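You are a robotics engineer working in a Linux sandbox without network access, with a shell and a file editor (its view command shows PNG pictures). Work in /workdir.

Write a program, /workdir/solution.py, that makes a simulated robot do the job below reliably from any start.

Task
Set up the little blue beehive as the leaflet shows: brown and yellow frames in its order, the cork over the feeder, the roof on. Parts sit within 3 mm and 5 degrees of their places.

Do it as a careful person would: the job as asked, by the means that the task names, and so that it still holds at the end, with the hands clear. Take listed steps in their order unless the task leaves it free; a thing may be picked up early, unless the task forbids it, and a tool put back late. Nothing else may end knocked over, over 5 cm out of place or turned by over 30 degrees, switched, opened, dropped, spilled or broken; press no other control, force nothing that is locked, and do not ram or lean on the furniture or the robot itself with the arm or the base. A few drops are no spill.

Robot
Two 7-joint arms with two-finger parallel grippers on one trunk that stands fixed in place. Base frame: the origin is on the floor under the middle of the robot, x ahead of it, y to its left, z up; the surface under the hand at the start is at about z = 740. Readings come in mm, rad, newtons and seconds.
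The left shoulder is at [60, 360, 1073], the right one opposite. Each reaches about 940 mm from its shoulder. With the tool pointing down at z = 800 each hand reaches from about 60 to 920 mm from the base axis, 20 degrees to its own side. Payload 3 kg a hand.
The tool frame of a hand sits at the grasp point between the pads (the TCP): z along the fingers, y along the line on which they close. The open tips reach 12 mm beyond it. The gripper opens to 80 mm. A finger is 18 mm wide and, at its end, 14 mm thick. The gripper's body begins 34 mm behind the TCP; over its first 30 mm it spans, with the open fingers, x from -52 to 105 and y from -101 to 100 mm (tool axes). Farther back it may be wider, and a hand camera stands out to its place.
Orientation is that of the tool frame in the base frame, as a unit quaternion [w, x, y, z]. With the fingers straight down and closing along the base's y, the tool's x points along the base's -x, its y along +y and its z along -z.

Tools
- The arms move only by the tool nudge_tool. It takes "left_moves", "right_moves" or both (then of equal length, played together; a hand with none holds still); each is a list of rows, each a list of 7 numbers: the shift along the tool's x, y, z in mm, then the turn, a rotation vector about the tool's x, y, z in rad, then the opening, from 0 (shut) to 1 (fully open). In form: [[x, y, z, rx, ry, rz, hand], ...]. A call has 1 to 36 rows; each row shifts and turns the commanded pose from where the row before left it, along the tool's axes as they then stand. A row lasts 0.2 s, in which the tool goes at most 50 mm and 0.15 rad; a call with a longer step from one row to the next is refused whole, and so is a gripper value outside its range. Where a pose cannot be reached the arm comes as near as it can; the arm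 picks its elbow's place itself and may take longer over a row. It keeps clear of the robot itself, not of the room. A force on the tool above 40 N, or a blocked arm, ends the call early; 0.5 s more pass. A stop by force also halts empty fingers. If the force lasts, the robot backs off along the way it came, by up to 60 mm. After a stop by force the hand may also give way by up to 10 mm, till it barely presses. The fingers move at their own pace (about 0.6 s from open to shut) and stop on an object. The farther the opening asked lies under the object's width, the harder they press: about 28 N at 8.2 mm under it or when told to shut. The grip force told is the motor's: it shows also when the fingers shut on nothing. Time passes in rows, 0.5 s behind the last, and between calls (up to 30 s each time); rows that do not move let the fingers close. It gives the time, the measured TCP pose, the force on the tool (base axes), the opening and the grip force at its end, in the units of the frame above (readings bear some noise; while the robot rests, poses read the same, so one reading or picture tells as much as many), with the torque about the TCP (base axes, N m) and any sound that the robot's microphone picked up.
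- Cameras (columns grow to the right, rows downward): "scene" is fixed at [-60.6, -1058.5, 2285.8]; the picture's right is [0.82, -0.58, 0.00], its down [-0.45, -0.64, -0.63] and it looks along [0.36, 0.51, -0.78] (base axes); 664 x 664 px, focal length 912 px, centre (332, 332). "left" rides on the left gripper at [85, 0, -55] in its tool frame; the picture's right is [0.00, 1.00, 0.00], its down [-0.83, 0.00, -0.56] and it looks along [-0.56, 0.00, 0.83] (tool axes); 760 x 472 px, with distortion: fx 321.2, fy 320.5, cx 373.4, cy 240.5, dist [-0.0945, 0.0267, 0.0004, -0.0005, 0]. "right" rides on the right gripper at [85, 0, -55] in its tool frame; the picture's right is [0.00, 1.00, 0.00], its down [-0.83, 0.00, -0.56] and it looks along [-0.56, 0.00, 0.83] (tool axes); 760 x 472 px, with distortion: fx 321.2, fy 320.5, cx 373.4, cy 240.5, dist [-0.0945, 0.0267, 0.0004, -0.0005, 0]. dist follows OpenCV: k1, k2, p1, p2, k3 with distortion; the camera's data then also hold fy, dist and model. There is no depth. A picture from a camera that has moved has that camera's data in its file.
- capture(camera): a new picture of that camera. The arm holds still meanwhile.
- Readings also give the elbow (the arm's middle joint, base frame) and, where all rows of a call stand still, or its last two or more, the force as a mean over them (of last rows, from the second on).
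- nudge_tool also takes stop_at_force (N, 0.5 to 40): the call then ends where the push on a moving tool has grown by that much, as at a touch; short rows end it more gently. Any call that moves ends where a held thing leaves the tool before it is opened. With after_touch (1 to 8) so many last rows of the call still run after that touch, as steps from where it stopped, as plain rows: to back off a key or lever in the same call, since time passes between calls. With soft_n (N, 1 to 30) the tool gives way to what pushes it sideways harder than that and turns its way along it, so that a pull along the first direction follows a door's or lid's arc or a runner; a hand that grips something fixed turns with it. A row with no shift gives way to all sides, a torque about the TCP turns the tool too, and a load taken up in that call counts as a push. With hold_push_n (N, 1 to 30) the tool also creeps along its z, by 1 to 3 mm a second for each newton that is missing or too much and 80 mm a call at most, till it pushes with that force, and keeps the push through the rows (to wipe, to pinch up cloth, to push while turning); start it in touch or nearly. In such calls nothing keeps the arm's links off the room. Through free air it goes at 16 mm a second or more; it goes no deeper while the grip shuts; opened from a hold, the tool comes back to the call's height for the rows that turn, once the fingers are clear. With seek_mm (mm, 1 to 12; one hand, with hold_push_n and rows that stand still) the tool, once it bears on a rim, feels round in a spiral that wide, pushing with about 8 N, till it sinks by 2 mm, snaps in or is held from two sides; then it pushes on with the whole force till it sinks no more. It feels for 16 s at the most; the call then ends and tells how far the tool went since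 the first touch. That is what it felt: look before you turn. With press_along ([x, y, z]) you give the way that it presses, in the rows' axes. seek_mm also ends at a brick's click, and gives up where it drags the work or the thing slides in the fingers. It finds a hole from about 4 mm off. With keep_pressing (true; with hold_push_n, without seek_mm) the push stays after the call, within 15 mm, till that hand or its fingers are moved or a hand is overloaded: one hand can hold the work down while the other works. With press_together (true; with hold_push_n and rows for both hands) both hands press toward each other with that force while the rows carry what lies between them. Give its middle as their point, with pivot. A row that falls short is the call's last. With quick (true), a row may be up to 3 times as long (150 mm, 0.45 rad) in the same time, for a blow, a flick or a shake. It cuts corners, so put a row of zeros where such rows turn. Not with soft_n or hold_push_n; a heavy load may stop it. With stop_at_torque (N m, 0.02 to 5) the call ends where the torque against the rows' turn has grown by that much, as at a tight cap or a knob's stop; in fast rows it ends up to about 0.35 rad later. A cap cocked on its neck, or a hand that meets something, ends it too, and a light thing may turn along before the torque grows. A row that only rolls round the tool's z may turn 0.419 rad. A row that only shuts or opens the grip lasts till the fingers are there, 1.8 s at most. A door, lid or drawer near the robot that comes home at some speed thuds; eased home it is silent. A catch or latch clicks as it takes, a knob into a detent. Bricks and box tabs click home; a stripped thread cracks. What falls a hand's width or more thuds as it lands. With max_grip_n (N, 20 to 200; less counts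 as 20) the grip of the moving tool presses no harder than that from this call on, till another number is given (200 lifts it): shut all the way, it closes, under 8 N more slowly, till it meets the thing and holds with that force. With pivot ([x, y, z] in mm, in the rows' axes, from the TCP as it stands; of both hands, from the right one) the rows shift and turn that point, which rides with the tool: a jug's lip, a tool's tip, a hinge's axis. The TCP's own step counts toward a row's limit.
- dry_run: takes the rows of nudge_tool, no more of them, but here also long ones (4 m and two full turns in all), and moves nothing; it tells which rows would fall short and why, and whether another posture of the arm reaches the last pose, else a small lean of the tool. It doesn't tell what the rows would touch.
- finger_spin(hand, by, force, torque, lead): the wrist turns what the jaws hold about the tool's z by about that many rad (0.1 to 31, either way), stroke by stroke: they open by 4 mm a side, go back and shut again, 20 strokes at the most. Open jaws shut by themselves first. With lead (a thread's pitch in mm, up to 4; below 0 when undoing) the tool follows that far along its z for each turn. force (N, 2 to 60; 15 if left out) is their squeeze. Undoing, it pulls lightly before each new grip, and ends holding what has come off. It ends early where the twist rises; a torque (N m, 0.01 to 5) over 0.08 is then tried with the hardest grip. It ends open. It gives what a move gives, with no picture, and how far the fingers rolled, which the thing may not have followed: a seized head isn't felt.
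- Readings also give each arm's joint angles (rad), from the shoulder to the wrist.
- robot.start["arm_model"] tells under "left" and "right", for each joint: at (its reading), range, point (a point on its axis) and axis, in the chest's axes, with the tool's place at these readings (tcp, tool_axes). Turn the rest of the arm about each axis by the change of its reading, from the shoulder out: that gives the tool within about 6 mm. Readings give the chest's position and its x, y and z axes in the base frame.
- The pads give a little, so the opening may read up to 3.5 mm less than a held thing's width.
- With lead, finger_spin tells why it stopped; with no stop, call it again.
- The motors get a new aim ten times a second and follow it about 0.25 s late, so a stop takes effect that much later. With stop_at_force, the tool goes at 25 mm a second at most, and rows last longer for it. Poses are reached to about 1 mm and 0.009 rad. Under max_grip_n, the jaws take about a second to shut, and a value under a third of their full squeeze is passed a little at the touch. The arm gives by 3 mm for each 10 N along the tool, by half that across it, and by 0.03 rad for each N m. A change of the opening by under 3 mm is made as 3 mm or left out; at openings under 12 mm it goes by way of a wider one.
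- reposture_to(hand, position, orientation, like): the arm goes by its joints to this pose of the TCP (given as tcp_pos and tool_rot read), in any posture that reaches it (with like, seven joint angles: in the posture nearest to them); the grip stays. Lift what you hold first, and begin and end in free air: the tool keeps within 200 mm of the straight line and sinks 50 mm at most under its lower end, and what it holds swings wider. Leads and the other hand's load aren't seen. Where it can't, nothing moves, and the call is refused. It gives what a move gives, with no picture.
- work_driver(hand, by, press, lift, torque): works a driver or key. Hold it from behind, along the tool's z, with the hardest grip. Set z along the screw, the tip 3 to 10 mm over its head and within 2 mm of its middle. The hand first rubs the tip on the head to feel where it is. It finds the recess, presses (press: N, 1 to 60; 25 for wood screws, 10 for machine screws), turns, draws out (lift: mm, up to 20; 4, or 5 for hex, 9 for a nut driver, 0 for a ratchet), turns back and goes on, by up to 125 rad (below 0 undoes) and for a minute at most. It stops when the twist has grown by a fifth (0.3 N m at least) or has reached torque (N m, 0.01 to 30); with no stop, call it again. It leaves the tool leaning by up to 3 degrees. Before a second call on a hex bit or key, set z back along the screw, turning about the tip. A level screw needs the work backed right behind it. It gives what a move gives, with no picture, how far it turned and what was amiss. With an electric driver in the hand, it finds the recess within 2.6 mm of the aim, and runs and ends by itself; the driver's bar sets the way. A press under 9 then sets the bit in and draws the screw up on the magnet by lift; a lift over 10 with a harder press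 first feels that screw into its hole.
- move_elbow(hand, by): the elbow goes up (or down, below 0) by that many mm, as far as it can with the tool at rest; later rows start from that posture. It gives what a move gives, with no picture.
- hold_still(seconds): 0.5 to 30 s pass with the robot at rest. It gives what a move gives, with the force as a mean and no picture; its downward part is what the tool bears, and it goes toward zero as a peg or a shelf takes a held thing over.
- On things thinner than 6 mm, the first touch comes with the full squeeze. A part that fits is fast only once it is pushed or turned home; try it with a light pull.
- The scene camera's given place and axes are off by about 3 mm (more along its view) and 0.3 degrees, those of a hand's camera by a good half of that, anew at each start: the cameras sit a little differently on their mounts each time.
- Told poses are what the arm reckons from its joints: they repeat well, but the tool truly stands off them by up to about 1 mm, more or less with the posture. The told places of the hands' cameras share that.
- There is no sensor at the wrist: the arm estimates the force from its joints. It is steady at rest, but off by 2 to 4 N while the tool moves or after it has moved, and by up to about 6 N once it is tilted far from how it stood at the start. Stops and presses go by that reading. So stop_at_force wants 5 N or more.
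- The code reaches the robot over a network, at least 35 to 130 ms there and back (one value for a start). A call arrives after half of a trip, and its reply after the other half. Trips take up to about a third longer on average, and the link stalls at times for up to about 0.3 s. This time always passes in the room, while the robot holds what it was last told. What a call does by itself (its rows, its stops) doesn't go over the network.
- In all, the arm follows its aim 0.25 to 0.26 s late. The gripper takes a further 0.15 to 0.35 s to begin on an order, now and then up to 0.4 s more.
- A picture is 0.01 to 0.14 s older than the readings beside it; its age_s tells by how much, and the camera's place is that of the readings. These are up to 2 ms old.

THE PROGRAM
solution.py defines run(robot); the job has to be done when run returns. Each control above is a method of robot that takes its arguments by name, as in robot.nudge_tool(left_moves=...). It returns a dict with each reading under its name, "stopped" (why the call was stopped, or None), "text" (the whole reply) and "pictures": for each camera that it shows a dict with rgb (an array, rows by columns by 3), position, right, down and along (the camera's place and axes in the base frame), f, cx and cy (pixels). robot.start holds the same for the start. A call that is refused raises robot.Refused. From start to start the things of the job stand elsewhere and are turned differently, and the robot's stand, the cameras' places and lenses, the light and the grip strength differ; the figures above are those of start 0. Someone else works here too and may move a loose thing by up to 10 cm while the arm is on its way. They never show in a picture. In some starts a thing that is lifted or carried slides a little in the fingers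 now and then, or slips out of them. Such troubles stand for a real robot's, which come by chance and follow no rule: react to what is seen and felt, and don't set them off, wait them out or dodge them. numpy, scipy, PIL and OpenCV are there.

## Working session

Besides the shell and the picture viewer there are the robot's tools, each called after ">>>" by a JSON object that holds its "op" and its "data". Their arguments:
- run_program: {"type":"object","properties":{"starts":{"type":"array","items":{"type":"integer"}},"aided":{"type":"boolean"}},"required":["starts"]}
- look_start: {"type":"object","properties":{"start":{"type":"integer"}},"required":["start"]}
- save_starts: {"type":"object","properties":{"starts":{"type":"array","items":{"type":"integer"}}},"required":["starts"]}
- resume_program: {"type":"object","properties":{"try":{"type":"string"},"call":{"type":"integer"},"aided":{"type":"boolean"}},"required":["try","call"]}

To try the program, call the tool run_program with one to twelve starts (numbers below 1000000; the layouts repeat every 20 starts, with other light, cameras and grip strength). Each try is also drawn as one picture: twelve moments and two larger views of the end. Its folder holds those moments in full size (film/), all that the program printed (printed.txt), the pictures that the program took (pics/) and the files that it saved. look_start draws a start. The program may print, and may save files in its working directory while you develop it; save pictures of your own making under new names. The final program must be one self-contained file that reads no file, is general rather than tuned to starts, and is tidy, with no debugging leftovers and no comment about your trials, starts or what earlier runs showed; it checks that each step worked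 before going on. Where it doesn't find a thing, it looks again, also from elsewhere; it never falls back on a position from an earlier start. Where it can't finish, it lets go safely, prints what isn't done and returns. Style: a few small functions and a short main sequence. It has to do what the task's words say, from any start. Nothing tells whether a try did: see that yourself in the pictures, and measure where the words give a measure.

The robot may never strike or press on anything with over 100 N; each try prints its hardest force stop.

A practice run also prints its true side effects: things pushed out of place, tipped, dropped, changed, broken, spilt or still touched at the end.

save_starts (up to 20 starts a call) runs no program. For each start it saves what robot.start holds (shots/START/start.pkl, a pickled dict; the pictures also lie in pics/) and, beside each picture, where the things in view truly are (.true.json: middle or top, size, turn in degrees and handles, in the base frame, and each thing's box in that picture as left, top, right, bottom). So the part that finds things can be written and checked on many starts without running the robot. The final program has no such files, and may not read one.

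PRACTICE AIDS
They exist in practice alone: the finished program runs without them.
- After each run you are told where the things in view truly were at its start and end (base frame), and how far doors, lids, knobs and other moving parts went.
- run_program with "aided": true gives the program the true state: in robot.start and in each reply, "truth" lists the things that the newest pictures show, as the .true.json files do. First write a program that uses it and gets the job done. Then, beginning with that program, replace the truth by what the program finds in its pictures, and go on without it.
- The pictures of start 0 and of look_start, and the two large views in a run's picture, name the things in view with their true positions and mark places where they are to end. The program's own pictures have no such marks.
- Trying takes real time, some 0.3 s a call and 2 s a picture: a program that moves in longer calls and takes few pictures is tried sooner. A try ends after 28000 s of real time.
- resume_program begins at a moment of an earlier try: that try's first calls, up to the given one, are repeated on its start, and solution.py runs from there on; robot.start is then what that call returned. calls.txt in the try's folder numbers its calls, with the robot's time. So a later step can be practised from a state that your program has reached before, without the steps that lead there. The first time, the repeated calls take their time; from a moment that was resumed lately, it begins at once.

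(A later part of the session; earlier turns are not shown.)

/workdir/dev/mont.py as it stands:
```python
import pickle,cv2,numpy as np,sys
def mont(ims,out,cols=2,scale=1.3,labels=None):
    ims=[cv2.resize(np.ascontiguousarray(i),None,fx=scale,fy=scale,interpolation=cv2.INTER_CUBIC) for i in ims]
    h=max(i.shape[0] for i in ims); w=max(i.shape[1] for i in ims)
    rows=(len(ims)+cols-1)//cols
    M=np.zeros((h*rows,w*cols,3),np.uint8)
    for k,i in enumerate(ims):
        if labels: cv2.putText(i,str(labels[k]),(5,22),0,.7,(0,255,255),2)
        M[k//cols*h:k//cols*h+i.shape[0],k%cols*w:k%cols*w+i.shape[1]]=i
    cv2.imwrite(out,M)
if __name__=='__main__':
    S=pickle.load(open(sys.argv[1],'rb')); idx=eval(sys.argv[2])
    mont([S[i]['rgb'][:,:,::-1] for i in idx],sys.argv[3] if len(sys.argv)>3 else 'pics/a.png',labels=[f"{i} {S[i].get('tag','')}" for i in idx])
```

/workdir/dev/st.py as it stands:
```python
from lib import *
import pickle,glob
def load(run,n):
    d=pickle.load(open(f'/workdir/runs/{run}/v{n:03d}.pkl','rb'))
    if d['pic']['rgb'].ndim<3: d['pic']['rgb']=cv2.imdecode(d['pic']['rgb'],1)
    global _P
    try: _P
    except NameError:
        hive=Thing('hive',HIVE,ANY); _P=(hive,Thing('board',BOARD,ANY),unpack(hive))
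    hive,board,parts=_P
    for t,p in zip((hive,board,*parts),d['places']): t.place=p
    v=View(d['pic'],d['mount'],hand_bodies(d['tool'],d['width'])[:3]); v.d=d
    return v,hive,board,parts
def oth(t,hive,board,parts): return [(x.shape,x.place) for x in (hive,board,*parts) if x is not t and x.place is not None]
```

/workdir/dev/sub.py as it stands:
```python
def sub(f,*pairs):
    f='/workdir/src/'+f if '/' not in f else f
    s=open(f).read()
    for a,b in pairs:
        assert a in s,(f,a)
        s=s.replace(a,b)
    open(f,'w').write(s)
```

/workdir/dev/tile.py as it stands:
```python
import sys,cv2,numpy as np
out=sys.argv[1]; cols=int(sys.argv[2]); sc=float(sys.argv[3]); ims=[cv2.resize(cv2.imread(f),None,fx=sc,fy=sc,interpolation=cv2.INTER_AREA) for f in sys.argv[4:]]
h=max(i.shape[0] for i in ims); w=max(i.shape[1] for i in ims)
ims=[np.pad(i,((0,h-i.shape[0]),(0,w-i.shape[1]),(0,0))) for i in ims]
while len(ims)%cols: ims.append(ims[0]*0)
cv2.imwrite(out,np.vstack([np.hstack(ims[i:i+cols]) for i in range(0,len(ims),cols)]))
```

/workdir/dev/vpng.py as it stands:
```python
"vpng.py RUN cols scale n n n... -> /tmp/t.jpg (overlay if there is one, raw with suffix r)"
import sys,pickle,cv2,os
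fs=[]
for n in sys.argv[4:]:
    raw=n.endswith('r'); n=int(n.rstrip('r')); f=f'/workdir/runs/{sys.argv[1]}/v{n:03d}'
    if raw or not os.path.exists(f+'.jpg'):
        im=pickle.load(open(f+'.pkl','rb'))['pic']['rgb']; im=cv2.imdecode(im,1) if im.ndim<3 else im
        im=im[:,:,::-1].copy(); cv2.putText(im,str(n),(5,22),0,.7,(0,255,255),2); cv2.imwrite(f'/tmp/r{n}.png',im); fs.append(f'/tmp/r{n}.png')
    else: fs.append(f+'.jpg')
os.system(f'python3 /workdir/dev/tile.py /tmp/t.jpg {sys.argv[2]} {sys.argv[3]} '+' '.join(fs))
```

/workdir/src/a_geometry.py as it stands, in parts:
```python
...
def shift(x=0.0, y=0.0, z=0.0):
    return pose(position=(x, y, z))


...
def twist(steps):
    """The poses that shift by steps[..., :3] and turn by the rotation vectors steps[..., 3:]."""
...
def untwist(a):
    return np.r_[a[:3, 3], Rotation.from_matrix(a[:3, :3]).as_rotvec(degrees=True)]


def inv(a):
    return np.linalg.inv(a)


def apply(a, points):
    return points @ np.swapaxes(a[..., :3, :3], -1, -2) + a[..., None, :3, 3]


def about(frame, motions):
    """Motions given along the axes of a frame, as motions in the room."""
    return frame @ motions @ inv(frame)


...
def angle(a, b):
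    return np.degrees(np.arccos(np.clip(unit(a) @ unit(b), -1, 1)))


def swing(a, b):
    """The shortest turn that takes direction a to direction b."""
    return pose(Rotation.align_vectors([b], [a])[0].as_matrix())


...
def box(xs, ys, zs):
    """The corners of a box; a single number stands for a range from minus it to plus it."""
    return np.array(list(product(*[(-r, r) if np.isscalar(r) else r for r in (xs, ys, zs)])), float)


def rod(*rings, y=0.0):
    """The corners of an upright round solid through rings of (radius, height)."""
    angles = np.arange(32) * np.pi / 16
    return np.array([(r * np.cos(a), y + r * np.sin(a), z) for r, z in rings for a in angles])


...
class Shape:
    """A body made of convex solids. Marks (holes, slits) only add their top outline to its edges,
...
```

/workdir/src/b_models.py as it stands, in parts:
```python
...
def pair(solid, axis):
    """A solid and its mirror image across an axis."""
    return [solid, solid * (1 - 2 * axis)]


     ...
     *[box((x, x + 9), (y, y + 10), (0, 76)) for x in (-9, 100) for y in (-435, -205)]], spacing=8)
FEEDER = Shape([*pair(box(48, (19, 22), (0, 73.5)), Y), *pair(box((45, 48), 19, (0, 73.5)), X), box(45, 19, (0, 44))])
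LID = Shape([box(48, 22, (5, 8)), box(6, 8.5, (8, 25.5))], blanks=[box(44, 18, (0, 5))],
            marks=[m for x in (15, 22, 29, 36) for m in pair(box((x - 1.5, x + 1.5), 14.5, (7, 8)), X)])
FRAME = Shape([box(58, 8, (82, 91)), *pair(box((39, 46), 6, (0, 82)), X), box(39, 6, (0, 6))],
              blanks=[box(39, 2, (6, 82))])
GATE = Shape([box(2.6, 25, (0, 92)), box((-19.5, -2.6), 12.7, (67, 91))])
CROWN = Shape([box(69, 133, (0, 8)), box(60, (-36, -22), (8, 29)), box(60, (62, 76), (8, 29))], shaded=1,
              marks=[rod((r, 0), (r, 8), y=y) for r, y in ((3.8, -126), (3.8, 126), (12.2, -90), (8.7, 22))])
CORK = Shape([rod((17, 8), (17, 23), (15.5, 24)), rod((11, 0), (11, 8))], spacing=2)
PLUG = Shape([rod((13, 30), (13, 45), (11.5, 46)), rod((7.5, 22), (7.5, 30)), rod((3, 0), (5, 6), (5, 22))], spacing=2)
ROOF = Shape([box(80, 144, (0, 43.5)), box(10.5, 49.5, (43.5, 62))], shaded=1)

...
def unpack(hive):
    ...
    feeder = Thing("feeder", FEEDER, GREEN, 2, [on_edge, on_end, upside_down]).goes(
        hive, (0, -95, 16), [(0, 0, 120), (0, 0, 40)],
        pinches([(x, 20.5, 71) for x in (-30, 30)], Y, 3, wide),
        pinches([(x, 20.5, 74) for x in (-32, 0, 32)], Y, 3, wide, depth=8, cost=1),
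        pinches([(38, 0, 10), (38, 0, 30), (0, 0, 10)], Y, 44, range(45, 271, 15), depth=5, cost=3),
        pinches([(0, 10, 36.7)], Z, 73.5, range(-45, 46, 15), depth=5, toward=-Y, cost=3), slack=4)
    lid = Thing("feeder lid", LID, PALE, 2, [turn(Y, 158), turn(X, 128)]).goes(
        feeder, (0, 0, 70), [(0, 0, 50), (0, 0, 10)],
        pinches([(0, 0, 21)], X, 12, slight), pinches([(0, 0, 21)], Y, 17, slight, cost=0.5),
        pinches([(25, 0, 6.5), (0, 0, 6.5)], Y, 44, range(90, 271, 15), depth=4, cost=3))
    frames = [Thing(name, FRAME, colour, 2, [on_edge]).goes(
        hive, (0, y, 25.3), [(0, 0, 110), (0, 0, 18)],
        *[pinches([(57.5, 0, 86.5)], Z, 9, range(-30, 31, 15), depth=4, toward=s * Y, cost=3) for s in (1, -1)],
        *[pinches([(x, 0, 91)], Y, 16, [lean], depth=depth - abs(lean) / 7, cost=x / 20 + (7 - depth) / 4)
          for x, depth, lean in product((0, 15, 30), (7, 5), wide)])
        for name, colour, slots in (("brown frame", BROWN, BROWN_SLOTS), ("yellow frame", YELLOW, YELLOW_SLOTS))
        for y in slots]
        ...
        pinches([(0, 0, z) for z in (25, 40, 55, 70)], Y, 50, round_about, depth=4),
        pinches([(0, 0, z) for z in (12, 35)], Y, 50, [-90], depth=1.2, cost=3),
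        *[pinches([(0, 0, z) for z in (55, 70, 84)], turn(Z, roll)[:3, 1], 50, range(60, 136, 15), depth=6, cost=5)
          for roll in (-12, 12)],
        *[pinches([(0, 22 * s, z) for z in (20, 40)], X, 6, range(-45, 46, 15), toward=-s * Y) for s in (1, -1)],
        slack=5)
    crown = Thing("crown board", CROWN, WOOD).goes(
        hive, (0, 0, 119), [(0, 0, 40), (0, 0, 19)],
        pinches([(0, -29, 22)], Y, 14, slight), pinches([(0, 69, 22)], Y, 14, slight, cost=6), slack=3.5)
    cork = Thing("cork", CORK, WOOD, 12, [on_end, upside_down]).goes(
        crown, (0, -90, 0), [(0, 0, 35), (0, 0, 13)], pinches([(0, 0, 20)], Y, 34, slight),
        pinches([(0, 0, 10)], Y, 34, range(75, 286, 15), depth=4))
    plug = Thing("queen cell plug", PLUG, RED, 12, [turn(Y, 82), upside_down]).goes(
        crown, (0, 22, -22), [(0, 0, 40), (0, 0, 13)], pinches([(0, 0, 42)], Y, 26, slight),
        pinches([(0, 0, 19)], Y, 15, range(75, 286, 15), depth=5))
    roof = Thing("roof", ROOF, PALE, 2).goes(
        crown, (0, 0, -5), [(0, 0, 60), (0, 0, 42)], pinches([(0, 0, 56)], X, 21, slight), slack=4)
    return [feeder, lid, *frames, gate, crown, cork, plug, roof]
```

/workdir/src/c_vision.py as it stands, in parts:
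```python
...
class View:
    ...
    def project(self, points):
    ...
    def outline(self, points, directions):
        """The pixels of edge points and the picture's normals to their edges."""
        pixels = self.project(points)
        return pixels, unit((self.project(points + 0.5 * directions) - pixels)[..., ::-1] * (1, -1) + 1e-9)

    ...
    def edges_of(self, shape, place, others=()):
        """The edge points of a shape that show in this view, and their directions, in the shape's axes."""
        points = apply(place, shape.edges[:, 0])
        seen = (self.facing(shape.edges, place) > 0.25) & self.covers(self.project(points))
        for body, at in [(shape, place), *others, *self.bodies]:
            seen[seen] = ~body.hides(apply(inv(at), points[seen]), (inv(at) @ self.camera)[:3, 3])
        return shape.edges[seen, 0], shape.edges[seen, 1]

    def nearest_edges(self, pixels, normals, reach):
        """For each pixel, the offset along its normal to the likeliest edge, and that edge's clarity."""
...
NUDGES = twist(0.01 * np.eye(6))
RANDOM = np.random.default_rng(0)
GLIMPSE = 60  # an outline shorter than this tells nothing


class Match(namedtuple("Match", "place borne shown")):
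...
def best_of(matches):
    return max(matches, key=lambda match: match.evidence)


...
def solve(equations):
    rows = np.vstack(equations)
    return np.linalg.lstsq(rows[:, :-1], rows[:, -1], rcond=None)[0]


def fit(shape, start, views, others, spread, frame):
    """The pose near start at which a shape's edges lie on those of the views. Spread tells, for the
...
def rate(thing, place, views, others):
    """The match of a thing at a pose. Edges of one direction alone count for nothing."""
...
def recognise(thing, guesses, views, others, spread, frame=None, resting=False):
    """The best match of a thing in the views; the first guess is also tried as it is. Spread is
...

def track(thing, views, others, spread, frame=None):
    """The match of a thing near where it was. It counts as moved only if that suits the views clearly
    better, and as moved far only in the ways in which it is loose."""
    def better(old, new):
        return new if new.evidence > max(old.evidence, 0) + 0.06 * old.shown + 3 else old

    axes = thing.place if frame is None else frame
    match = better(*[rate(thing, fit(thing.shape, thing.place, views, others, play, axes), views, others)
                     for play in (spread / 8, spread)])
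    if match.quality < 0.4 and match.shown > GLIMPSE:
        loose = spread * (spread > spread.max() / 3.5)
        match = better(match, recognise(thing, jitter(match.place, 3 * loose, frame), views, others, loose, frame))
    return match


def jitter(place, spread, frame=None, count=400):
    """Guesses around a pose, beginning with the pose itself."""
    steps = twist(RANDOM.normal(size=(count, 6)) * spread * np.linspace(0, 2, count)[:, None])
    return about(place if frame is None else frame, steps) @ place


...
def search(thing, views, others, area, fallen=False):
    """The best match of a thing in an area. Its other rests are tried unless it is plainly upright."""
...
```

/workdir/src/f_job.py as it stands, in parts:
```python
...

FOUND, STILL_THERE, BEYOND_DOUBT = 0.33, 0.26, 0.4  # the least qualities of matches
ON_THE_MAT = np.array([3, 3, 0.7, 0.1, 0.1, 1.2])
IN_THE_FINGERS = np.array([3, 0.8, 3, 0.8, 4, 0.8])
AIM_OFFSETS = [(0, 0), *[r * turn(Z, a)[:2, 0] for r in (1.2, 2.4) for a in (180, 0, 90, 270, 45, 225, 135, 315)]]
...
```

```bash
cd /workdir && grep -E "LOCATE|NO PLAN|PLAN|UNWEDGED|SITS|FIND" runs/012_start13/log.txt | sed -E 's/ +/ /g; s/\[ /[/g' | sed -n '/yellow/,$p' | sed -n 9,28p | cut -c6-135; dev/lg 012_start15 "LOCATE queen" 30 "dry|follow hive|follow crown" | cut -c1-120 | head -12;  dev/lg 012_start5 "LOCATE queen" 30 "dry|follow hive|follow crown" | cut -c1-120 | head -12
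```

```text
 #260 v79 LOCATE yellow frame q0.48/638 [706.3 152. 823.5] tilt 3 err [1.3 4. 0.5] [0.6 5.7 0.5 3. -0.1 0.1]
 #260 NO PLAN
 #264 v81 LOCATE yellow frame q0.49/637 [706.3 152. 823.6] tilt 3 err [1.3 4. 0.6] [0.5 5.7 0.6 3. 0. 0.2]
 #264 NO PLAN
 #268 v83 LOCATE yellow frame q0.47/642 [706.1 152. 823.7] tilt 3 err [1.1 4. 0.7] [0.5 5.7 0.7 3.1 -0. 0.2]
 #268 NO PLAN
 #272 v85 LOCATE yellow frame q0.47/640 [706.1 152.1 823.6] tilt 3 err [1.1 4.1 0.6] [0.4 5.8 0.6 3.1 0.1 0.1]
 #272 NO PLAN
 #276 v87 LOCATE yellow frame q0.49/635 [706.4 152. 823.5] tilt 3 err [1.4 4. 0.5] [0.7 5.7 0.4 3. -0.1 0.2]
 #276 NO PLAN
 #280 v89 LOCATE yellow frame q0.48/663 [706. 148.5 823.8] tilt 1 err [1. 0.5 0.8] [0.3 -1.3 0.8 -1.3 0.2 -0. ]
 #284 v91 SITS yellow frame q0.45/647 [706. 148.4 823.8] tilt 1 err [1. 0.4 0.8] [0.3 -1.2 0.7 -1.3 0.2 0. ]
 #289 v93 LOCATE yellow frame q0.47/919 [796.4 -303.3 803.2] tilt 0 err [1.4 1.7 0.2] 
 #291 PLAN r c0.3 at[1. 0. 97.] w16 tilt7 wr-49 st636 rise0 > r c3.2 at[1. 0. 97.] w16 tilt7 wr-78 st671 rise8 
 #311 v99 SITS yellow frame q0.52/615 [705. 56.7 823.1] tilt 0 err [-0. 0.7 0.1] [-0.1 -0.2 0.1 -0.1 -0.1 0. ]
 #315 v101 LOCATE entrance gate q0.62/814 [629.6 -347.2 756.9] tilt 74 err [0.6 0.8 -0.1] 
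 #320 PLAN r c1.0 at[8. 0. 55.] w50 tilt16 wr-27 st557 rise0 > l c0.2 at[-18. 0. 85.] w25 tilt0 wr69 st538 rise0 RELAY
 #351 v109 SITS entrance gate q0.42/658 [623.8 110.4 810.2] tilt 1 err [0.8 1.4 0.2] [0.1 -0.2 -0.1 0.4 -0.6 0.1]
 #355 v111 LOCATE crown board q0.63/3255 [577.5 426.4 766.2] tilt 1 err [-0.5 0.4 -0.8] 
 #357 PLAN l c0.0 at[0. -29. 25.] w14 tilt1 wr15 st438 rise0 > l c0.2 at[0. -29. 25.] w14 tilt0 wr68 st631 rise0 
#476 v140 LOCATE plug q0.48/288 [620.3 -312.1 774.4] tilt 2 err [-0.7 0.9 -0.6] 
#478 PLAN r c0.3 at[1. 0. 45.] w26 tilt8 wr18 st483 rise0 > r c2.2 at[1. 0. 45.] w26 tilt10 wr-52 st698 rise0 
#481 v141 follow plug q0.47/162 moved [1.6 3.3 -2.4] err [0.9 4.2 -3.]
#481 TROUBLE in seize the plug is not where it was
#485 v143 LOCATE plug q0.47/296 [621.2 -314.1 774.5] tilt 8 err [0.2 -1.1 -0.5] 
#487 PLAN r c0.7 at[-1. 0. 45.] w26 tilt12 wr39 st490 rise0 > r c1.7 at[-1. 0. 45.] w26 tilt20 wr-22 st668 rise1 
#490 v144 follow plug q0.53/156 moved [-0.3 6.8 -2.2] err [-0.1 5.7 -2.7]
#490 TROUBLE in seize the plug is not where it was
#494 v146 LOCATE plug q0.50/286 [620.9 -313. 774.4] tilt 4 err [-0.1 0. -0.6] 
#496 PLAN r c0.3 at[1. 0. 45.] w26 tilt6 wr11 st477 rise0 > r c2.2 at[1. 0. 45.] w26 tilt10 wr-52 st698 rise0 
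#499 v147 follow plug q0.43/164 moved [-0.1 0.9 -0.8] err [-0.2 1. -1.4]
#501 SEIZED width 24.8 q3 [0.375, 0.529, -0.258]
#344 v105 LOCATE plug q0.54/278 [532.5 -388.8 773.2] tilt 1 err [1.5 -0.8 -1.8] 
#346 PLAN r c0.0 at[0. 0. 45.] w26 tilt1 wr-5 st404 rise0 > r c0.3 at[0. 0. 45.] w26 tilt0 wr12 st640 rise0 
#349 v106 follow plug q0.51/150 moved [0.1 0.4 0.1] err [1.6 -0.4 -1.6]
#351 SEIZED width 24.7 q3 [0.098, 0.354, -0.127]
#354 v107 follow plug q0.35/127 moved [0. 3.4 -1.3] err [1.3 3.7 -2.9]
#356 STOP row 2 (right): touch 8
#357 v108 follow plug FALSE q0.19/97 moved [0. 0. 0.] err [0.4 4. -2.7]
#357 at13 [-0.7 2. 3.3 0.3 0.1 -0.2] top [-0.6 1.7] high 3.4 F [-0.1, 0.8, -0.3]
#360 STOP row 1 (right): touch 8
#361 v109 follow plug q0.26/123 moved [-0. -0.1 -0.1] err [1.2 4. -2.7]
#361 at13 [0.2 -1.1 14.3 -0.2 -0. -0.1] top [0.2 -1.] high 14.3 F [0.6, -0.4, -0.4]
#364 STOP row 2 (right): touch 8
```

```bash
cd /workdir && python3 - <<'EOF'
import cv2,numpy as np
ims=[cv2.imread(f'/workdir/runs/{r}/v{n:03d}.jpg')[130:430,230:530] for r,n in (('012_start15',141),('012_start15',144),('012_start5',107),('012_start1',108))]
cv2.imwrite('/tmp/t.jpg',cv2.resize(np.hstack(ims),None,fx=1.1,fy=1.1))
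EOF
```

```text
(no output)
```

View /tmp/t.jpg

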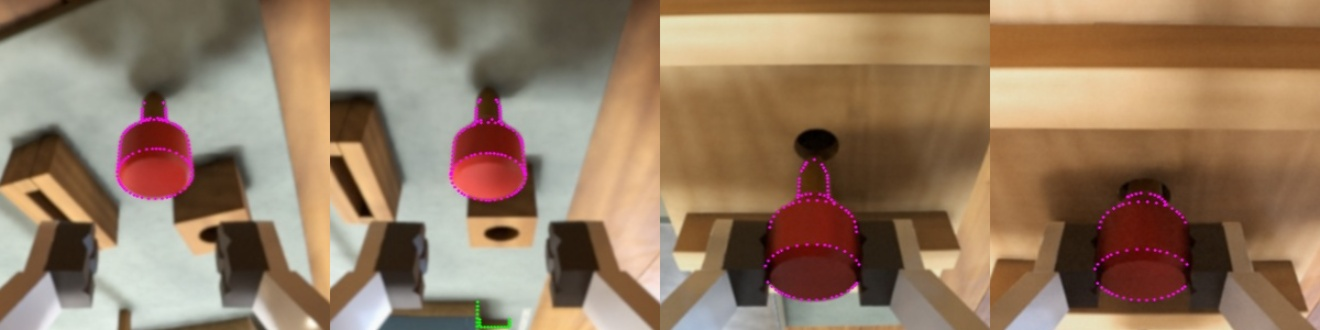

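```bash
cd /workdir && python3 dev/vpng.py 012_start0 2 0.8 53r 54r 57r 58r; sed -n 14,60p dev/lib.py
```

```text
    return im
def refine_planes(shape,obs,reach=2.5,free_pose=False):
    "obs: list of (view, place, others); prints the offset that each axis-aligned face wants"
    keys={}; rows=[]
    E=shape.edges
    for view,place,others in obs:
        P,D=view.edges_of(shape,place,others)
        if not len(P): continue
        idx=[np.argmin(abs(E[:,0]-p).sum(1)+abs(E[:,1]-d).sum(1)) for p,d in zip(P,D)]
        W=apply(place,P); px,n=view.outline(W,D@place[:3,:3].T); off,c=view.nearest_edges(px,n,reach)
        for j,i in enumerate(idx):
            r={}
            for nn in E[i,2:]:
                a=np.argmax(abs(nn))
                if abs(nn[a])>.999: k=('xyz'[a],round(E[i,0,a],2)); v=np.eye(3)[a]
                elif abs(nn[2])<.01: k=('r',round(E[i,0,2]) if abs(E[i,1,2])<.5 else -1); v=nn
                else: continue
                r[keys.setdefault(k,len(keys))]=(view.project(W[j]+.1*place[:3,:3]@v)-px[j])@n[j]/.1
            rows.append((r,off[j],c[j]))
    A=np.zeros((len(rows),len(keys)))
    for i,(r,_,_) in enumerate(rows):
        for k,v in r.items(): A[i,k]=v
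    b=np.array([r[1] for r in rows]); w0=np.array([r[2] for r in rows]); x=np.zeros(len(keys))
    for it in range(10):
        w=w0/np.sqrt(1+((A@x-b)/.5)**2); H=(A*w[:,None]).T@(A*w[:,None])+.05*np.eye(len(keys)); x=np.linalg.solve(H,(A*w[:,None]).T@(b*w))
    sd=np.sqrt(np.diag(np.linalg.inv(H)))
    for a in 'xyzr':
        l=[f"{k[1]:g}>{(k[1] if a!='r' else 0)+x[i]:.1f}{'?' if sd[i]>.5 else ''}" for k,i in sorted(keys.items()) if k[0]==a]
        if l: print('  ',a,' '.join(l))
def joint_mount(items,shots,mount=np.eye(4)):
    "items: list of [shape, place]; refines the places and the mount together"
    views=[View(s,np.eye(4),s.get('bodies',())) for s in shots]; told=[v.camera for v in views]
    for reach in (5,5,3,3,2,2,2,2):
        n=len(items); A=[];b=[]
        for v,t in zip(views,told):
            v.camera=t@mount
            for k,(s,p) in enumerate(items):
                P,D=v.edges_of(s,p,[tuple(i) for j,i in enumerate(items) if j!=k])
                if not len(P): continue
                r,o=edge_equations(v,apply(p,P),D@p[:3,:3].T,np.vstack([p@NUDGES@inv(p),v.camera@inv(NUDGES)@inv(v.camera)]),reach)
                R=np.zeros((len(r),6*n+6)); R[:,6*k:6*k+6]=r[:,:6]; R[:,-6:]=r[:,6:]; A.append(R); b.append(o)
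        A.append(np.eye(6*n+6)*.5); b.append(np.zeros(6*n+6))
        x=np.linalg.lstsq(np.vstack(A),np.hstack(b),rcond=None)[0]
        for k,i in enumerate(items): i[1]=i[1]@twist(x[6*k:6*k+6])
        mount=mount@twist(x[-6:])
    for v,t in zip(views,told): v.camera=t@mount
    return mount,views
```

View /tmp/t.jpg

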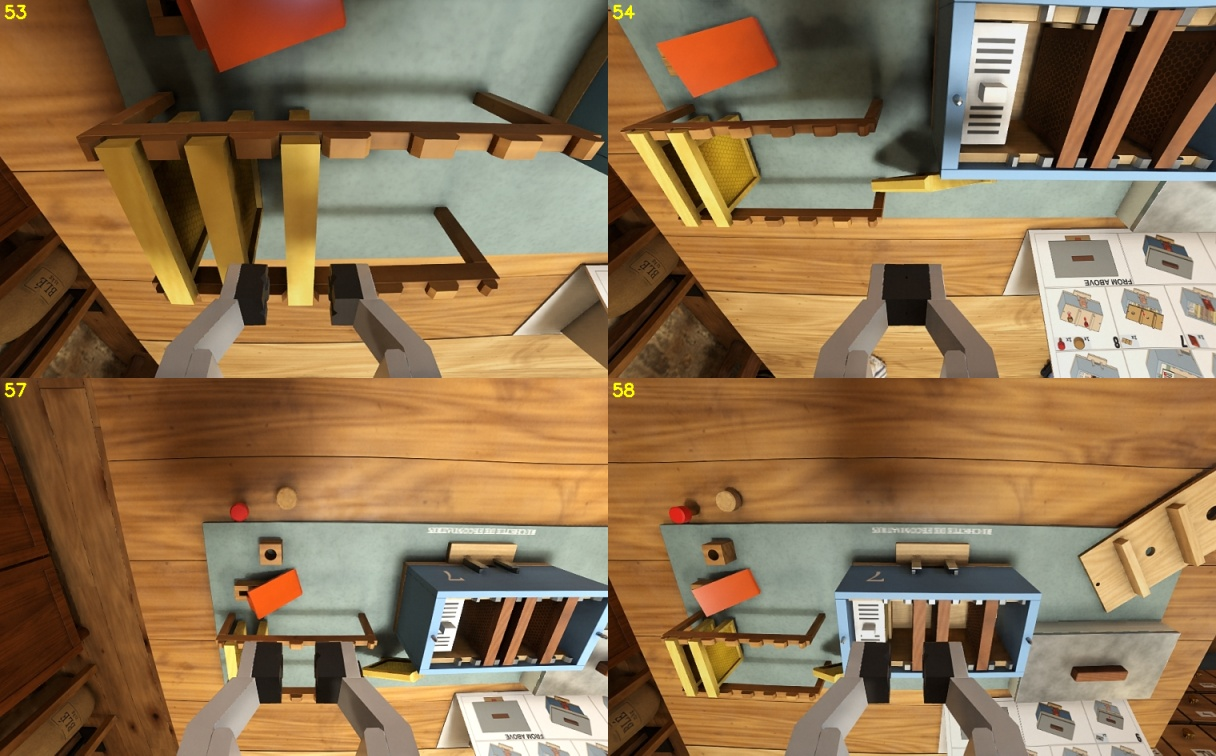

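```bash
cd /workdir/dev
cat > dims.py <<'EOF'
"dims.py NAME.. : face offsets wanted by static triples of views"
from st import *
import re,collections
def groups(name,pat='01[12]'):
    for f in sorted(glob.glob(f'/workdir/runs/{pat}*/log.txt')):
        L=[l for l in open(f) if re.search('LOCATE|follow|SITS|SEIZED',l) and 'follow hive' not in l]
        for a,b in zip(L,L[1:]):
            m=re.search(r'v(\d+) LOCATE (.*?) +q([\d.]+)',a)
            if m and name in m[2] and 'follow '+m[2] in b and 'FALSE' not in b:
                mv=[float(x) for x in re.search(r'moved \[(.*?)\]',b)[1].split()]
                if np.linalg.norm(mv)<9: n=int(m[1]); yield f.split('/')[3],(n-1,n,int(re.search(r' v(\d+)',b)[1])),m[2],np.array([float(x) for x in re.search(r'\[(.*?)\]',a)[1].split()])
def key(n,p,shape):
    a=np.argmax(abs(n)); d=round(float(n@p),1)
    if abs(n[a])>.9999:
        if a==2 or (a==0 and shape is GATE) or (a==1 and shape is CROWN): return ('xyz'[a],round(float(p[a]),1),int(np.sign(n[a])))
        return ('xyz'[a],abs(round(float(p[a]),1)),int(np.sign(n[a]*p[a])))
    if shape is CROWN: return None
    return ('r' if abs(n[2])<.01 else 'c',d,1)
for name in sys.argv[1:]:
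    G=[]
    for run,ns,full,mid in list(groups(name))[-16:]:
        vs=[load(run,n)[0] for n in ns]; _,hive,board,parts=load(run,ns[2])
        t=min([p for p in parts if p.name==full],key=lambda p:np.linalg.norm(p.middle-mid)); o=oth(t,hive,board,parts); shape=t.shape
        g=[]
        for k,v in enumerate(vs):
            pl=fit(shape,t.place,[v],o,t.play/2,t.place) if k==2 else t.place
            P,D=v.edges_of(shape,pl,o)
            if not len(P): continue
            E=shape.edges; idx=[np.argmin(abs(E[:,0]-p).sum(1)+abs(E[:,1]-d).sum(1)) for p,d in zip(P,D)]
            W=apply(pl,P); px,n=v.outline(W,D@pl[:3,:3].T); off,c=v.nearest_edges(px,n,3.5)
            off=off+((px-v.project(apply(t.place,P)))*n).sum(1)
            J=((v.project(apply(about(t.place,NUDGES),W))-px)*n).sum(-1).T/.01
            C=((v.project(apply(about(v.camera,NUDGES),W))-px)*n).sum(-1).T/.01
            rows=[]
            for j,i in enumerate(idx):
                N=E[i,2:]; ks=[key(x,E[i,0],shape) for x in N]; r=collections.Counter()
                dirs=np.linalg.pinv(N,rcond=.3).T
                for kk,dd in zip(ks,dirs):
                    if kk: r[kk]+=(v.project(W[j]+.1*pl[:3,:3]@dd)-px[j])@n[j]/.1
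                rows.append(r)
            g.append((J,C,rows,off,c))
        G.append(g)
    keys=sorted({k for g in G for x in g for r in x[2] for k in r}); K=len(keys); ki={k:i for i,k in enumerate(keys)}
    N=K+24*len(G); A=[];b=[];w0=[]
    for gi,g in enumerate(G):
        for vi,(J,C,rows,off,c) in enumerate(g):
            M=np.zeros((len(off),N)); o=K+24*gi; M[:,o:o+6]=J; M[:,o+6+6*vi:o+12+6*vi]=C
            for j,r in enumerate(rows):
                for k,x in r.items(): M[j,ki[k]]=x
            A.append(M); b.append(off); w0.append(c)
    A=np.vstack(A); b=np.hstack(b); w0=np.hstack(w0); x=np.zeros(N)
    pri=np.r_[np.full(K,1/1.),np.tile(np.r_[1/np.array([4,4,4,5,5,5.]),np.tile(1.5/np.array([.3,.3,.3,.1,.1,.1]),3)],len(G))]**2
    for it in range(12):
        w=w0/np.sqrt(1+((A@x-b)/(2 if it<3 else .6))**2); B=A*w[:,None]; H=B.T@B+np.diag(pri); x=np.linalg.solve(H,B.T@(b*w))
    sd=np.sqrt(np.diag(np.linalg.inv(H))); print(name,len(G))
    for a in 'xyzrc':
        l=[f"{k[1]:g}{'+' if k[2]>0 else '-'}>{k[1]+k[2]*x[i]:.1f}{'?' if sd[i]>.45 else ''}" for k,i in ki.items() if k[0]==a and sd[i]<.8]
        if l: print('  ',a,' '.join(l))
EOF
export OMP_NUM_THREADS=1; (python3 dims.py brown yellow cork plug > /tmp/d1.txt 2>&1 &); python3 dims.py lid gate crown roof feeder; sleep 5; cat /tmp/d1.txt; grep -h -A3 -E "LOCATE" ../runs/012*/log.txt | grep -c . ; python3 - <<'EOF'
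import re,glob,collections,numpy as np
R=collections.defaultdict(list)
for f in glob.glob('/workdir/runs/012*/log.txt'):
    for l in open(f):
        if m:=re.search(r'LOCATE (.*?) +q',l): cur=m[1]
        if 'PLAN' in l: w=re.findall(r' w([\d.]+) ',l)
        if m:=re.search(r'SEIZED width ([\d.]+)',l):
            if w: R[cur,w.pop(0)].append(float(m[1]))
for k,v in R.items(): print(k,np.median(v),max(v),end='; ')
EOF
```

```text
lid 16
   x 6+>5.9 13.5->13.3 16.5+>16.2 20.5->20.5 23.5+>23.3 27.5->27.7 30.5+>30.5 34.5->34.9 37.5+>37.7 48+>48.1
   y 8.5+>8.9 14.5+>14.6 22+>22.3
   z 5->5.7? 8->8.5? 8+>7.7 25.5+>24.6?
gate 15
   x -19.5->-19.5? -2.6->-2.8? -2.6+>-2.3? 2.6+>2.6?
   y 12.7+>12.6 25+>25.1
   z 0->-0.0? 67->67.5? 91+>90.8? 92+>91.7?
crown 12
   x 60+>59.9 69+>69.2
   y -133->-133.3 -36->-37.0 -22+>-23.2 62->60.9 76+>74.9 133+>133.2
   z 8->8.3? 8+>7.7? 29+>29.2?
roof 16
   x 10.5+>10.5 80+>79.5
   y 49.5+>49.5 144+>143.8
   z 43.5->45.7? 43.5+>42.9? 62+>61.7?
feeder 16
   x 6+>5.8 13.5->13.3 16.5+>16.1 20.5->20.4 23.5+>23.3 27.5->27.6 30.5+>30.4 34.5->34.8 37.5+>37.6 45->45.1 45+>45.1 48+>48.0
   y 8.5+>8.9 14.5+>14.5 19->19.1 19+>19.0 22+>22.1
   z 0->0.3? 5->5.6? 8->8.6? 8+>7.8? 25.5+>24.7? 44+>44.3? 73.5+>72.7?
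brown 16
   x 39->44.3 46+>45.6 58+>57.9
   y 6+>6.3 8+>8.1
   z 0->2.4? 6+>3.0? 82->82.1? 91+>91.3?
yellow 16
   x 39->39.1 46+>45.5 58+>58.0
   y 6+>6.6 8+>8.2
   z 0->2.0? 6+>3.8? 82->81.9? 91+>91.3?
cork 10
   z 8->8.5?
   r 16.9+>16.8
   c 28.5+>28.3?
plug 16
   z 0->-0.2? 22->23.2 22+>20.9? 30->30.2 30+>30.8? 46+>46.8?
   r 5+>4.9 7.5+>7.8 12.9+>12.6
   c 2.8+>2.7 44.6+>43.9
720
('feeder', '3') 2.8 3.0; ('feeder lid', '12') 11.4 11.6; ('brown frame', '16') 15.55 15.7; ('yellow frame', '16') 15.05 15.3; ('entrance gate', '50') 49.05 49.2; ('entrance gate', '25') 25.5 25.7; ('crown board', '14') 13.9 14.1; ('cork', '34') 32.9 33.1; ('queen cell plug', '26') 24.7 24.9; ('roof', '21') 21.8 22.0; ('queen cell plug', '15') 14.8 14.8; 
```

```bash
cd /workdir/dev && python3 - <<'EOF'
from sub import sub
sub('b_models.py',
("(0, 73.5)), Y), *pair(box((45, 48), 19, (0, 73.5)), X)","(0, 73)), Y), *pair(box((45, 48), 19, (0, 73)), X)"),
("LID = Shape([box(48, 22, (5, 8)), box(6, 8.5, (8, 25.5))], blanks=[box(44, 18, (0, 5))],","LID = Shape([box(48, 22.2, (5.6, 8)), box(5.9, 8.9, (8, 25))], blanks=[box(44, 18, (0, 5.6))],"),
("FRAME = Shape([box(58, 8, (82, 91)), *pair(box((39, 46), 6, (0, 82)), X), box(39, 6, (0, 6))],","FRAME = Shape([box(58, 8, (82, 91)), *pair(box((39, 45.5), 6.3, (2, 82)), X), box(39, 6.3, (2, 6))],"),
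("box(60, (-36, -22), (8, 29)), box(60, (62, 76), (8, 29))","box(60, (-37, -23), (8, 29)), box(60, (61, 75), (8, 29))"),
("(0, -29, 22)","(0, -30, 22)"),("(0, 69, 22)","(0, 68, 22)"),
("rod((17, 8), (17, 23), (15.5, 24))","rod((16.8, 8), (16.8, 23), (15.3, 24))"),
("rod((13, 30), (13, 45), (11.5, 46))","rod((12.5, 30), (12.5, 45), (11, 46))"),("Y, 26, slight","Y, 25, slight"),
("ROOF = Shape([box(80, 144, (0, 43.5)), box(10.5, 49.5, (43.5, 62))], shaded=1)",
 "ROOF = Shape([box(79.6, 143.8, (35, 43)), *pair(box((72, 79.6), 143.8, (0, 35)), X), *pair(box(72, (136, 143.8), (0, 35)), Y),\n              box(10.6, 49.5, (43, 62))], shaded=1)"),
("X, 21, slight","X, 22, slight"),("Y, 17, slight","Y, 18, slight"),
)
EOF
export OMP_NUM_THREADS=1; (python3 dims.py brown yellow cork plug > /tmp/d1.txt 2>&1 &); python3 dims.py  crown roof; sleep 12; cat /tmp/d1.txt
```

```text
crown 12
   x 60+>59.9 69+>69.2
   y -133->-133.3 -37->-37.1 -23+>-23.3 61->60.9 75+>74.8 133+>133.2
   z 8->8.3? 8+>7.7? 29+>29.2?
roof 16
   x 10.6+>10.5 79.6+>79.5
   y 49.5+>49.4 143.8+>143.8
   z 43->45.4? 43+>42.6? 62+>61.5?
brown 16
   x 39->44.8 45.5+>45.6 58+>57.9
   y 6.3+>6.4 8+>8.1
   z 2->3.0? 6+>3.4? 82->82.5? 91+>91.7?
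yellow 16
   x 39->39.0 39+>39.6? 45.5+>45.4 58+>58.0
   y 6.3+>6.7 8+>8.2
   z 2->2.7? 6+>4.2? 82->82.2? 91+>91.7?
cork 10
   z 8->8.5?
   r 10.9+>10.9? 16.7+>16.8
   c 28.4+>28.2?
plug 16
   z 0->-0.2? 22->23.2? 22+>20.9? 30->30.2 30+>30.7? 46+>46.6?
   r 5+>4.9 7.5+>7.8 12.4+>12.6
   c 2.8+>2.7 44.3+>43.9
```

```bash
cd /workdir/dev && cat > mkhand.py <<'EOF'
"collects in-hand views: (run, part name, [view numbers], held)"
from st import *
import re
out=[]
for f in sorted(glob.glob('/workdir/runs/01[12]*/log.txt')):
    run=f.split('/')[3]; cur=None
    for l in open(f):
        if 'SEIZED' in l: cur=[]
        elif cur is not None and (m:=re.search(r'v(\d+) follow (.*?) +(FALSE)? *q([\d.]+)/(\d+) moved \[(.*?)\] err \[(.*?)\]',l)) and m[2]==name:
            cur.append((int(m[1]),np.array(m[6].split(),float),np.array(m[7].split(),float)))
        elif re.search('STOP|SITS|TROUBLE|LOCATE',l):
            if cur: out.append((run,name,cur))
            cur=None
        if m:=re.search(r'LOCATE (.*?) +(FALSE)? *q',l): name=m[1]
data=[]
for run,name,cur in out:
    n,mv,err=cur[0]
    try: v,hive,board,parts=load(run,n+1)
    except FileNotFoundError: continue
    tool=pickle.load(open(f'/workdir/runs/{run}/v{n:03d}.pkl','rb'))['tool']
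    k=min([i for i,p in enumerate(parts) if p.name==name],key=lambda i:np.linalg.norm(parts[i].middle-tool[:3,3]))
    if np.linalg.norm(parts[k].middle-tool[:3,3])>70 or np.linalg.norm(err)>3.2: print('skip',run,name,n,err); continue
    data.append((run,k,[c[0] for c in cur],inv(tool)@parts[k].place))
pickle.dump(data,open('/tmp/hand.pkl','wb')); print(len(data))
EOF
cat > thand.py <<'EOF'
from st import *
import collections,time
from multiprocessing import Pool
data=pickle.load(open('/tmp/hand.pkl','rb')); ks=eval(sys.argv[1])
def one(a):
    run,k,ns,held=a; out=[]; rng=np.random.default_rng(ns[0])
    for j,n in enumerate(ns):
        v,hive,board,parts=load(run,n); t=parts[k]; tool=v.d['tool']; o=oth(t,hive,board,parts)
        tr=[np.array(x['centre']) for x in v.d['truth'] if 'centre' in x]
        for slide in (0,5):
            t.place=ref=tool@held; mid=t.middle; c=min(tr,key=lambda c:np.linalg.norm(c-mid))
            t.place=shift(z=slide)@tool@twist(rng.normal(size=6)*(.8,.2,.6,.2,.6,.2))@held
            m=track(t,[v],o,IN_THE_FINGERS,tool); p=m.place if m.quality>STILL_THERE else t.place
            e=np.linalg.norm(apply(p,t.shape.bounds)-apply(ref,t.shape.bounds),axis=1).max() if not t.round else np.linalg.norm(apply(p,t.shape.bounds*Z)-apply(ref,t.shape.bounds*Z),axis=1).max()
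            out.append((t.name[:6] if k not in range(2,8) else 'frame',min(j,2),slide,e,m.quality,run,n))
    return out
with Pool(2) as p: R=sum(p.map(one,[d for d in data if d[1] in ks]),[])
G=collections.defaultdict(list)
for r in R: G[r[:3]].append(r[3:5])
for k,v in sorted(G.items()):
    v=np.array(v); print(k,len(v),'med %.1f'%np.median(v[:,0]),'>4:',(v[:,0]>4).sum(),'>8:',(v[:,0]>8).sum(),'q',np.percentile(v[:,1],[10,50]))
print([(r[5][-7:],r[6],r[2],round(r[3])) for r in R if r[3]>8][:20])
EOF
export OMP_NUM_THREADS=1; python3 mkhand.py | cut -c1-80; time python3 thand.py "range(2,8)"
```

```text
skip 011_start14 entrance gate 105 [ 0.   2.2 -2.8]
skip 011_start15 brown frame 30 [-6.  -4.6 -2.8]
skip 011_start6 crown board 99 [-0.2 -1.  -1.1]
skip 011_start6 queen cell plug 127 [ 1.9  2.2 -2.1]
skip 011_start6 queen cell plug 140 [ 2.1  1.2 -2.7]
skip 012_start1 queen cell plug 107 [-0.3  3.  -2.2]
skip 012_start13 brown frame 43 [0.  1.  3.4]
skip 012_start13 queen cell plug 131 [ 2.   2.3 -1.7]
skip 012_start14 brown frame 46 [0.5 0.  4.9]
skip 012_start15 brown frame 44 [-14.6   0.4  23.9]
skip 012_start15 cork 130 [-0.   3.  -1.2]
skip 012_start2 yellow frame 58 [-10.2   0.6  -3.4]
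skip 012_start3 cork 98 [ 0.9  2.7 -2.5]
skip 012_start5 queen cell plug 107 [ 1.3  3.7 -2.9]
skip 012_start6 queen cell plug 108 [ 1.9  0.9 -2.5]
164
('frame', 0, 0) 84 med 1.2 >4: 2 >8: 0 q [0.32 0.47]
('frame', 0, 5) 84 med 1.9 >4: 28 >8: 4 q [0.1  0.44]
('frame', 1, 0) 84 med 2.1 >4: 8 >8: 1 q [0.41 0.49]
('frame', 1, 5) 84 med 5.2 >4: 61 >8: 10 q [0.1 0.4]
('frame', 2, 0) 106 med 2.3 >4: 14 >8: 3 q [0.36 0.54]
('frame', 2, 5) 106 med 5.6 >4: 83 >8: 20 q [0.07 0.4 ]
[('_start0', 39, 5, 9), ('_start0', 40, 5, 8), ('_start0', 48, 5, 9), ('_start0', 55, 5, 9), ('start14', 51, 5, 12), ('start14', 74, 5, 11), ('start14', 80, 5, 14), ('start14', 87, 5, 8), ('start14', 89, 5, 8), ('_start6', 45, 5, 9), ('_start6', 46, 5, 21), ('_start6', 52, 5, 17), ('_start6', 54, 5, 15), ('_start7', 64, 5, 8), ('_start1', 32, 5, 9), ('_start1', 47, 5, 16), ('_start1', 48, 5, 10), ('start13', 67, 5, 9), ('start15', 31, 0, 103), ('start15', 31, 5, 116)]
real	2m12.807s
user	4m15.817s
sys	0m3.694s
```

```bash
cd /workdir/dev && python3 - <<'EOF'
s=open('/workdir/src/c_vision.py').read()
a=s.index('def track('); b=s.index('def jitter(')
s=s[:a]+'''def track(thing, views, others, spread, frame=None, drops=(), doubt=BEYOND_DOUBT):
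    """The match of a thing near where it was, or lower by any of some drops. If that is poorer than
    doubt it is sought farther off, in the ways in which it is loose. It counts as moved only if
    that suits the views clearly better."""
    def refit(start, play):
        return rate(thing, fit(thing.shape, start, views, others, play, start if frame is None else frame), views, others)

    def better(old, new):
        return new if new.evidence > max(old.evidence, 0) + 0.06 * old.shown + 3 else old

    match = better(refit(thing.place, spread / 8), best_of(refit(shift(z=-drop) @ thing.place, spread) for drop in (0, *drops)))
    if match.quality < doubt and match.shown > GLIMPSE:
        loose = spread * (spread > spread.max() / 3.5)
        match = better(match, recognise(thing, jitter(match.place, 3 * loose, frame), views, others, loose, frame))
    return match


'''+s[b:]
s=s.replace("GLIMPSE = 60  # an outline shorter than this tells nothing\n","GLIMPSE = 60  # an outline shorter than this tells nothing\nSTILL_THERE, FOUND, BEYOND_DOUBT = 0.26, 0.33, 0.4  # the least qualities of matches\n")
open('/workdir/src/c_vision.py','w').write(s)
from sub import sub
sub('f_job.py',("FOUND, STILL_THERE, BEYOND_DOUBT = 0.33, 0.26, 0.4  # the least qualities of matches\n",""))
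sub('/workdir/dev/thand.py',("m=track(t,[v],o,IN_THE_FINGERS,tool)","m=track(t,[v],o,IN_THE_FINGERS,tool,(2,4,6) if j==0 else (),STILL_THERE if j==0 else 0)"),("for slide in (0,5):","for slide in (0,5) if j==0 else (0,):"))
EOF
export OMP_NUM_THREADS=1; time python3 thand.py "range(0,13)"
```

```text
('cork', 0, 0) 8 med 0.6 >4: 0 >8: 0 q [0.31 0.38]
('cork', 0, 5) 8 med 0.7 >4: 0 >8: 0 q [0.34 0.4 ]
('cork', 1, 0) 8 med 0.8 >4: 0 >8: 0 q [0.13 0.22]
('cork', 2, 0) 4 med 0.7 >4: 0 >8: 0 q [0.22 0.26]
('crown ', 0, 0) 11 med 1.2 >4: 0 >8: 0 q [0.52 0.57]
('crown ', 0, 5) 11 med 1.2 >4: 0 >8: 0 q [0.54 0.57]
('crown ', 1, 0) 11 med 1.3 >4: 0 >8: 0 q [0.53 0.58]
('crown ', 2, 0) 14 med 1.0 >4: 0 >8: 0 q [0.54 0.56]
('entran', 0, 0) 13 med 1.2 >4: 0 >8: 0 q [0.41 0.54]
('entran', 0, 5) 13 med 0.9 >4: 0 >8: 0 q [0.47 0.5 ]
('entran', 1, 0) 13 med 0.9 >4: 1 >8: 0 q [0.42 0.48]
('entran', 2, 0) 3 med 1.1 >4: 0 >8: 0 q [0.04 0.2 ]
('feeder', 0, 0) 33 med 1.2 >4: 0 >8: 0 q [0.44 0.49]
('feeder', 0, 5) 33 med 0.7 >4: 0 >8: 0 q [0.46 0.51]
('feeder', 1, 0) 33 med 1.3 >4: 0 >8: 0 q [0.45 0.53]
('feeder', 2, 0) 31 med 1.3 >4: 0 >8: 0 q [0.   0.38]
('frame', 0, 0) 84 med 1.2 >4: 6 >8: 1 q [0.34 0.47]
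('frame', 0, 5) 84 med 1.2 >4: 2 >8: 0 q [0.38 0.49]
('frame', 1, 0) 84 med 2.1 >4: 7 >8: 0 q [0.4  0.49]
('frame', 2, 0) 106 med 2.3 >4: 8 >8: 0 q [0.32 0.52]
('queen ', 0, 0) 7 med 1.4 >4: 0 >8: 0 q [0.14 0.3 ]
('queen ', 0, 5) 7 med 1.8 >4: 1 >8: 0 q [0.09 0.3 ]
('queen ', 1, 0) 7 med 1.8 >4: 0 >8: 0 q [0.12 0.28]
('queen ', 2, 0) 5 med 1.5 >4: 0 >8: 0 q [0.07 0.18]
('roof', 0, 0) 8 med 1.3 >4: 0 >8: 0 q [0.39 0.43]
('roof', 0, 5) 8 med 1.1 >4: 0 >8: 0 q [0.39 0.45]
('roof', 1, 0) 8 med 1.4 >4: 0 >8: 0 q [0.4  0.43]
('roof', 2, 0) 8 med 1.6 >4: 0 >8: 0 q [0.34 0.4 ]
[('start14', 68, 0, 10)]
real	1m53.309s
user	3m38.232s
sys	0m2.898s
```

```bash
cd /workdir/dev && cat > t9.py <<'EOF'
from st import *
from multiprocessing import Pool
data=pickle.load(open('/tmp/hand.pkl','rb'))
def one(a):
    run,k,ns,held=a; rng=np.random.default_rng(ns[0]); n=ns[0]
    v,hive,board,parts=load(run,n); t=parts[k]; tool=v.d['tool']; o=oth(t,hive,board,parts)
    t.place=ref=tool@held; mid=t.middle; c=min([np.array(x['centre']) for x in v.d['truth'] if 'centre' in x],key=lambda c:np.linalg.norm(c-mid))
    t.place=tool@twist(rng.normal(size=6)*(.8,.2,.6,.2,.6,.2))@held
    m=track(t,[v],o,IN_THE_FINGERS,tool,(2,4,6),STILL_THERE); p=m.place if m.quality>STILL_THERE else t.place
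    e=np.linalg.norm(apply(p,t.shape.bounds)-apply(ref,t.shape.bounds),axis=1).max()
    err=apply(p,t.shape.middle)[0]-c
    if e>4: print(run,n,k,'q%.2f'%m.quality,'ref q%.2f'%rate(t,ref,[v],o).quality,'err',err,'tilt',untwist(swing(Z,p[:3,2]))[3:5],'| ref err',mid-c,untwist(swing(Z,ref[:3,2]))[3:5],'lean',round(angle(tool[:3,2],-Z)))
    return np.r_[err,untwist(swing(Z,p[:3,2]))[3:5],angle(tool[:3,2],-Z)]
with Pool(2) as p: R=np.array(p.map(one,[d for d in data if d[1] in range(2,8)]))
print(R.mean(0),R.std(0))
EOF
export OMP_NUM_THREADS=1; python3 t9.py
```

```text
011_start14 96 7 q0.48 ref q0.46 err [-1.97  0.28 -1.7 ] tilt [-0.08  3.21] | ref err [ 0.43 -0.01  0.57] [-0.55  0.27] lean 1
011_start6 44 3 q0.36 ref q0.37 err [ 0.4  -0.09 -0.68] tilt [-0.03  1.74] | ref err [1.72 0.37 0.46] [0.32 0.  ] lean 0
012_start4 50 4 q0.45 ref q0.47 err [-1.98 -0.83 -0.08] tilt [-0.31  2.92] | ref err [ 0.19 -0.33  1.94] [0.16 0.42] lean 0
011_start14 38 3 q0.33 ref q0.24 err [-3.05  1.32 -3.81] tilt [-0.06  1.27] | ref err [-0.27  1.22  1.15] [0.26 0.24] lean 7
011_start14 68 6 q0.30 ref q0.16 err [-3.52  0.69 -5.7 ] tilt [-0.1   2.06] | ref err [0.38 0.83 1.11] [0.16 0.27] lean 14
012_start3 38 3 q0.53 ref q0.50 err [-0.68  0.83 -1.82] tilt [-0.92  2.12] | ref err [ 1.58  1.43 -0.54] [-0.11 -0.45] lean 0
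[0.31 0.17 0.24 0.04 0.3  5.85] [1.12 0.73 1.06 0.63 0.75 8.21]
```

```bash
cd /workdir/dev && python3 - <<'EOF'
from sub import sub
sub('c_vision.py',
('''        return rate(thing, fit(thing.shape, start, views, others, play, start if frame is None else frame), views, others)
''','''        axes = start if frame is None else frame
        match = rate(thing, fit(thing.shape, start, views, others, play, axes), views, others)
        strayed = untwist(about(inv(axes), match.place @ inv(start))) / spread
        return match._replace(borne=match.borne * np.exp(-strayed @ strayed / 25))
'''),
("loose = spread * (spread > spread.max() / 3.5)\n        match = better(match, recognise(thing, jitter(match.place, 3 * loose, frame), views, others, loose, frame))",
 "loose = spread * (spread > spread.max() / 2.6)\n        match = better(match, recognise(thing, jitter(match.place, 4 * loose, frame, 800), views, others, loose, frame))"))
sub('f_job.py',("IN_THE_FINGERS = np.array([3, 0.8, 3, 0.8, 4, 0.8])","IN_THE_FINGERS = np.array([2, 0.7, 2, 0.7, 1.5, 0.7])"))
EOF
export OMP_NUM_THREADS=1; python3 t9.py; python3 thand.py "range(2,8)"
```

```text
011_start14 38 3 q0.33 ref q0.24 err [-2.95  1.32 -4.22] tilt [0.02 0.8 ] | ref err [-0.27  1.22  1.15] [0.26 0.24] lean 7
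012_start4 50 4 q0.40 ref q0.47 err [-1.53 -0.79 -0.48] tilt [-0.21  2.68] | ref err [ 0.19 -0.33  1.94] [0.16 0.42] lean 0
011_start14 80 6 q0.38 ref q0.24 err [-5.13  0.64 -2.63] tilt [-0.54  5.62] | ref err [0.8  0.39 1.16] [-0.94 -0.43] lean 14
012_start15 68 3 q0.33 ref q0.27 err [-3.62  0.19  0.82] tilt [-0.83 -3.08] | ref err [0.68 0.02 0.88] [-0.89 -0.53] lean 14
[0.31 0.17 0.33 0.04 0.24 5.85] [1.26 0.74 0.93 0.61 0.86 8.21]
('frame', 0, 0) 84 med 1.2 >4: 4 >8: 1 q [0.33 0.45]
('frame', 0, 5) 84 med 1.2 >4: 2 >8: 0 q [0.36 0.47]
('frame', 1, 0) 84 med 2.0 >4: 3 >8: 0 q [0.36 0.47]
('frame', 2, 0) 106 med 2.1 >4: 4 >8: 0 q [0.3 0.5]
[('start14', 80, 0, 15)]
```

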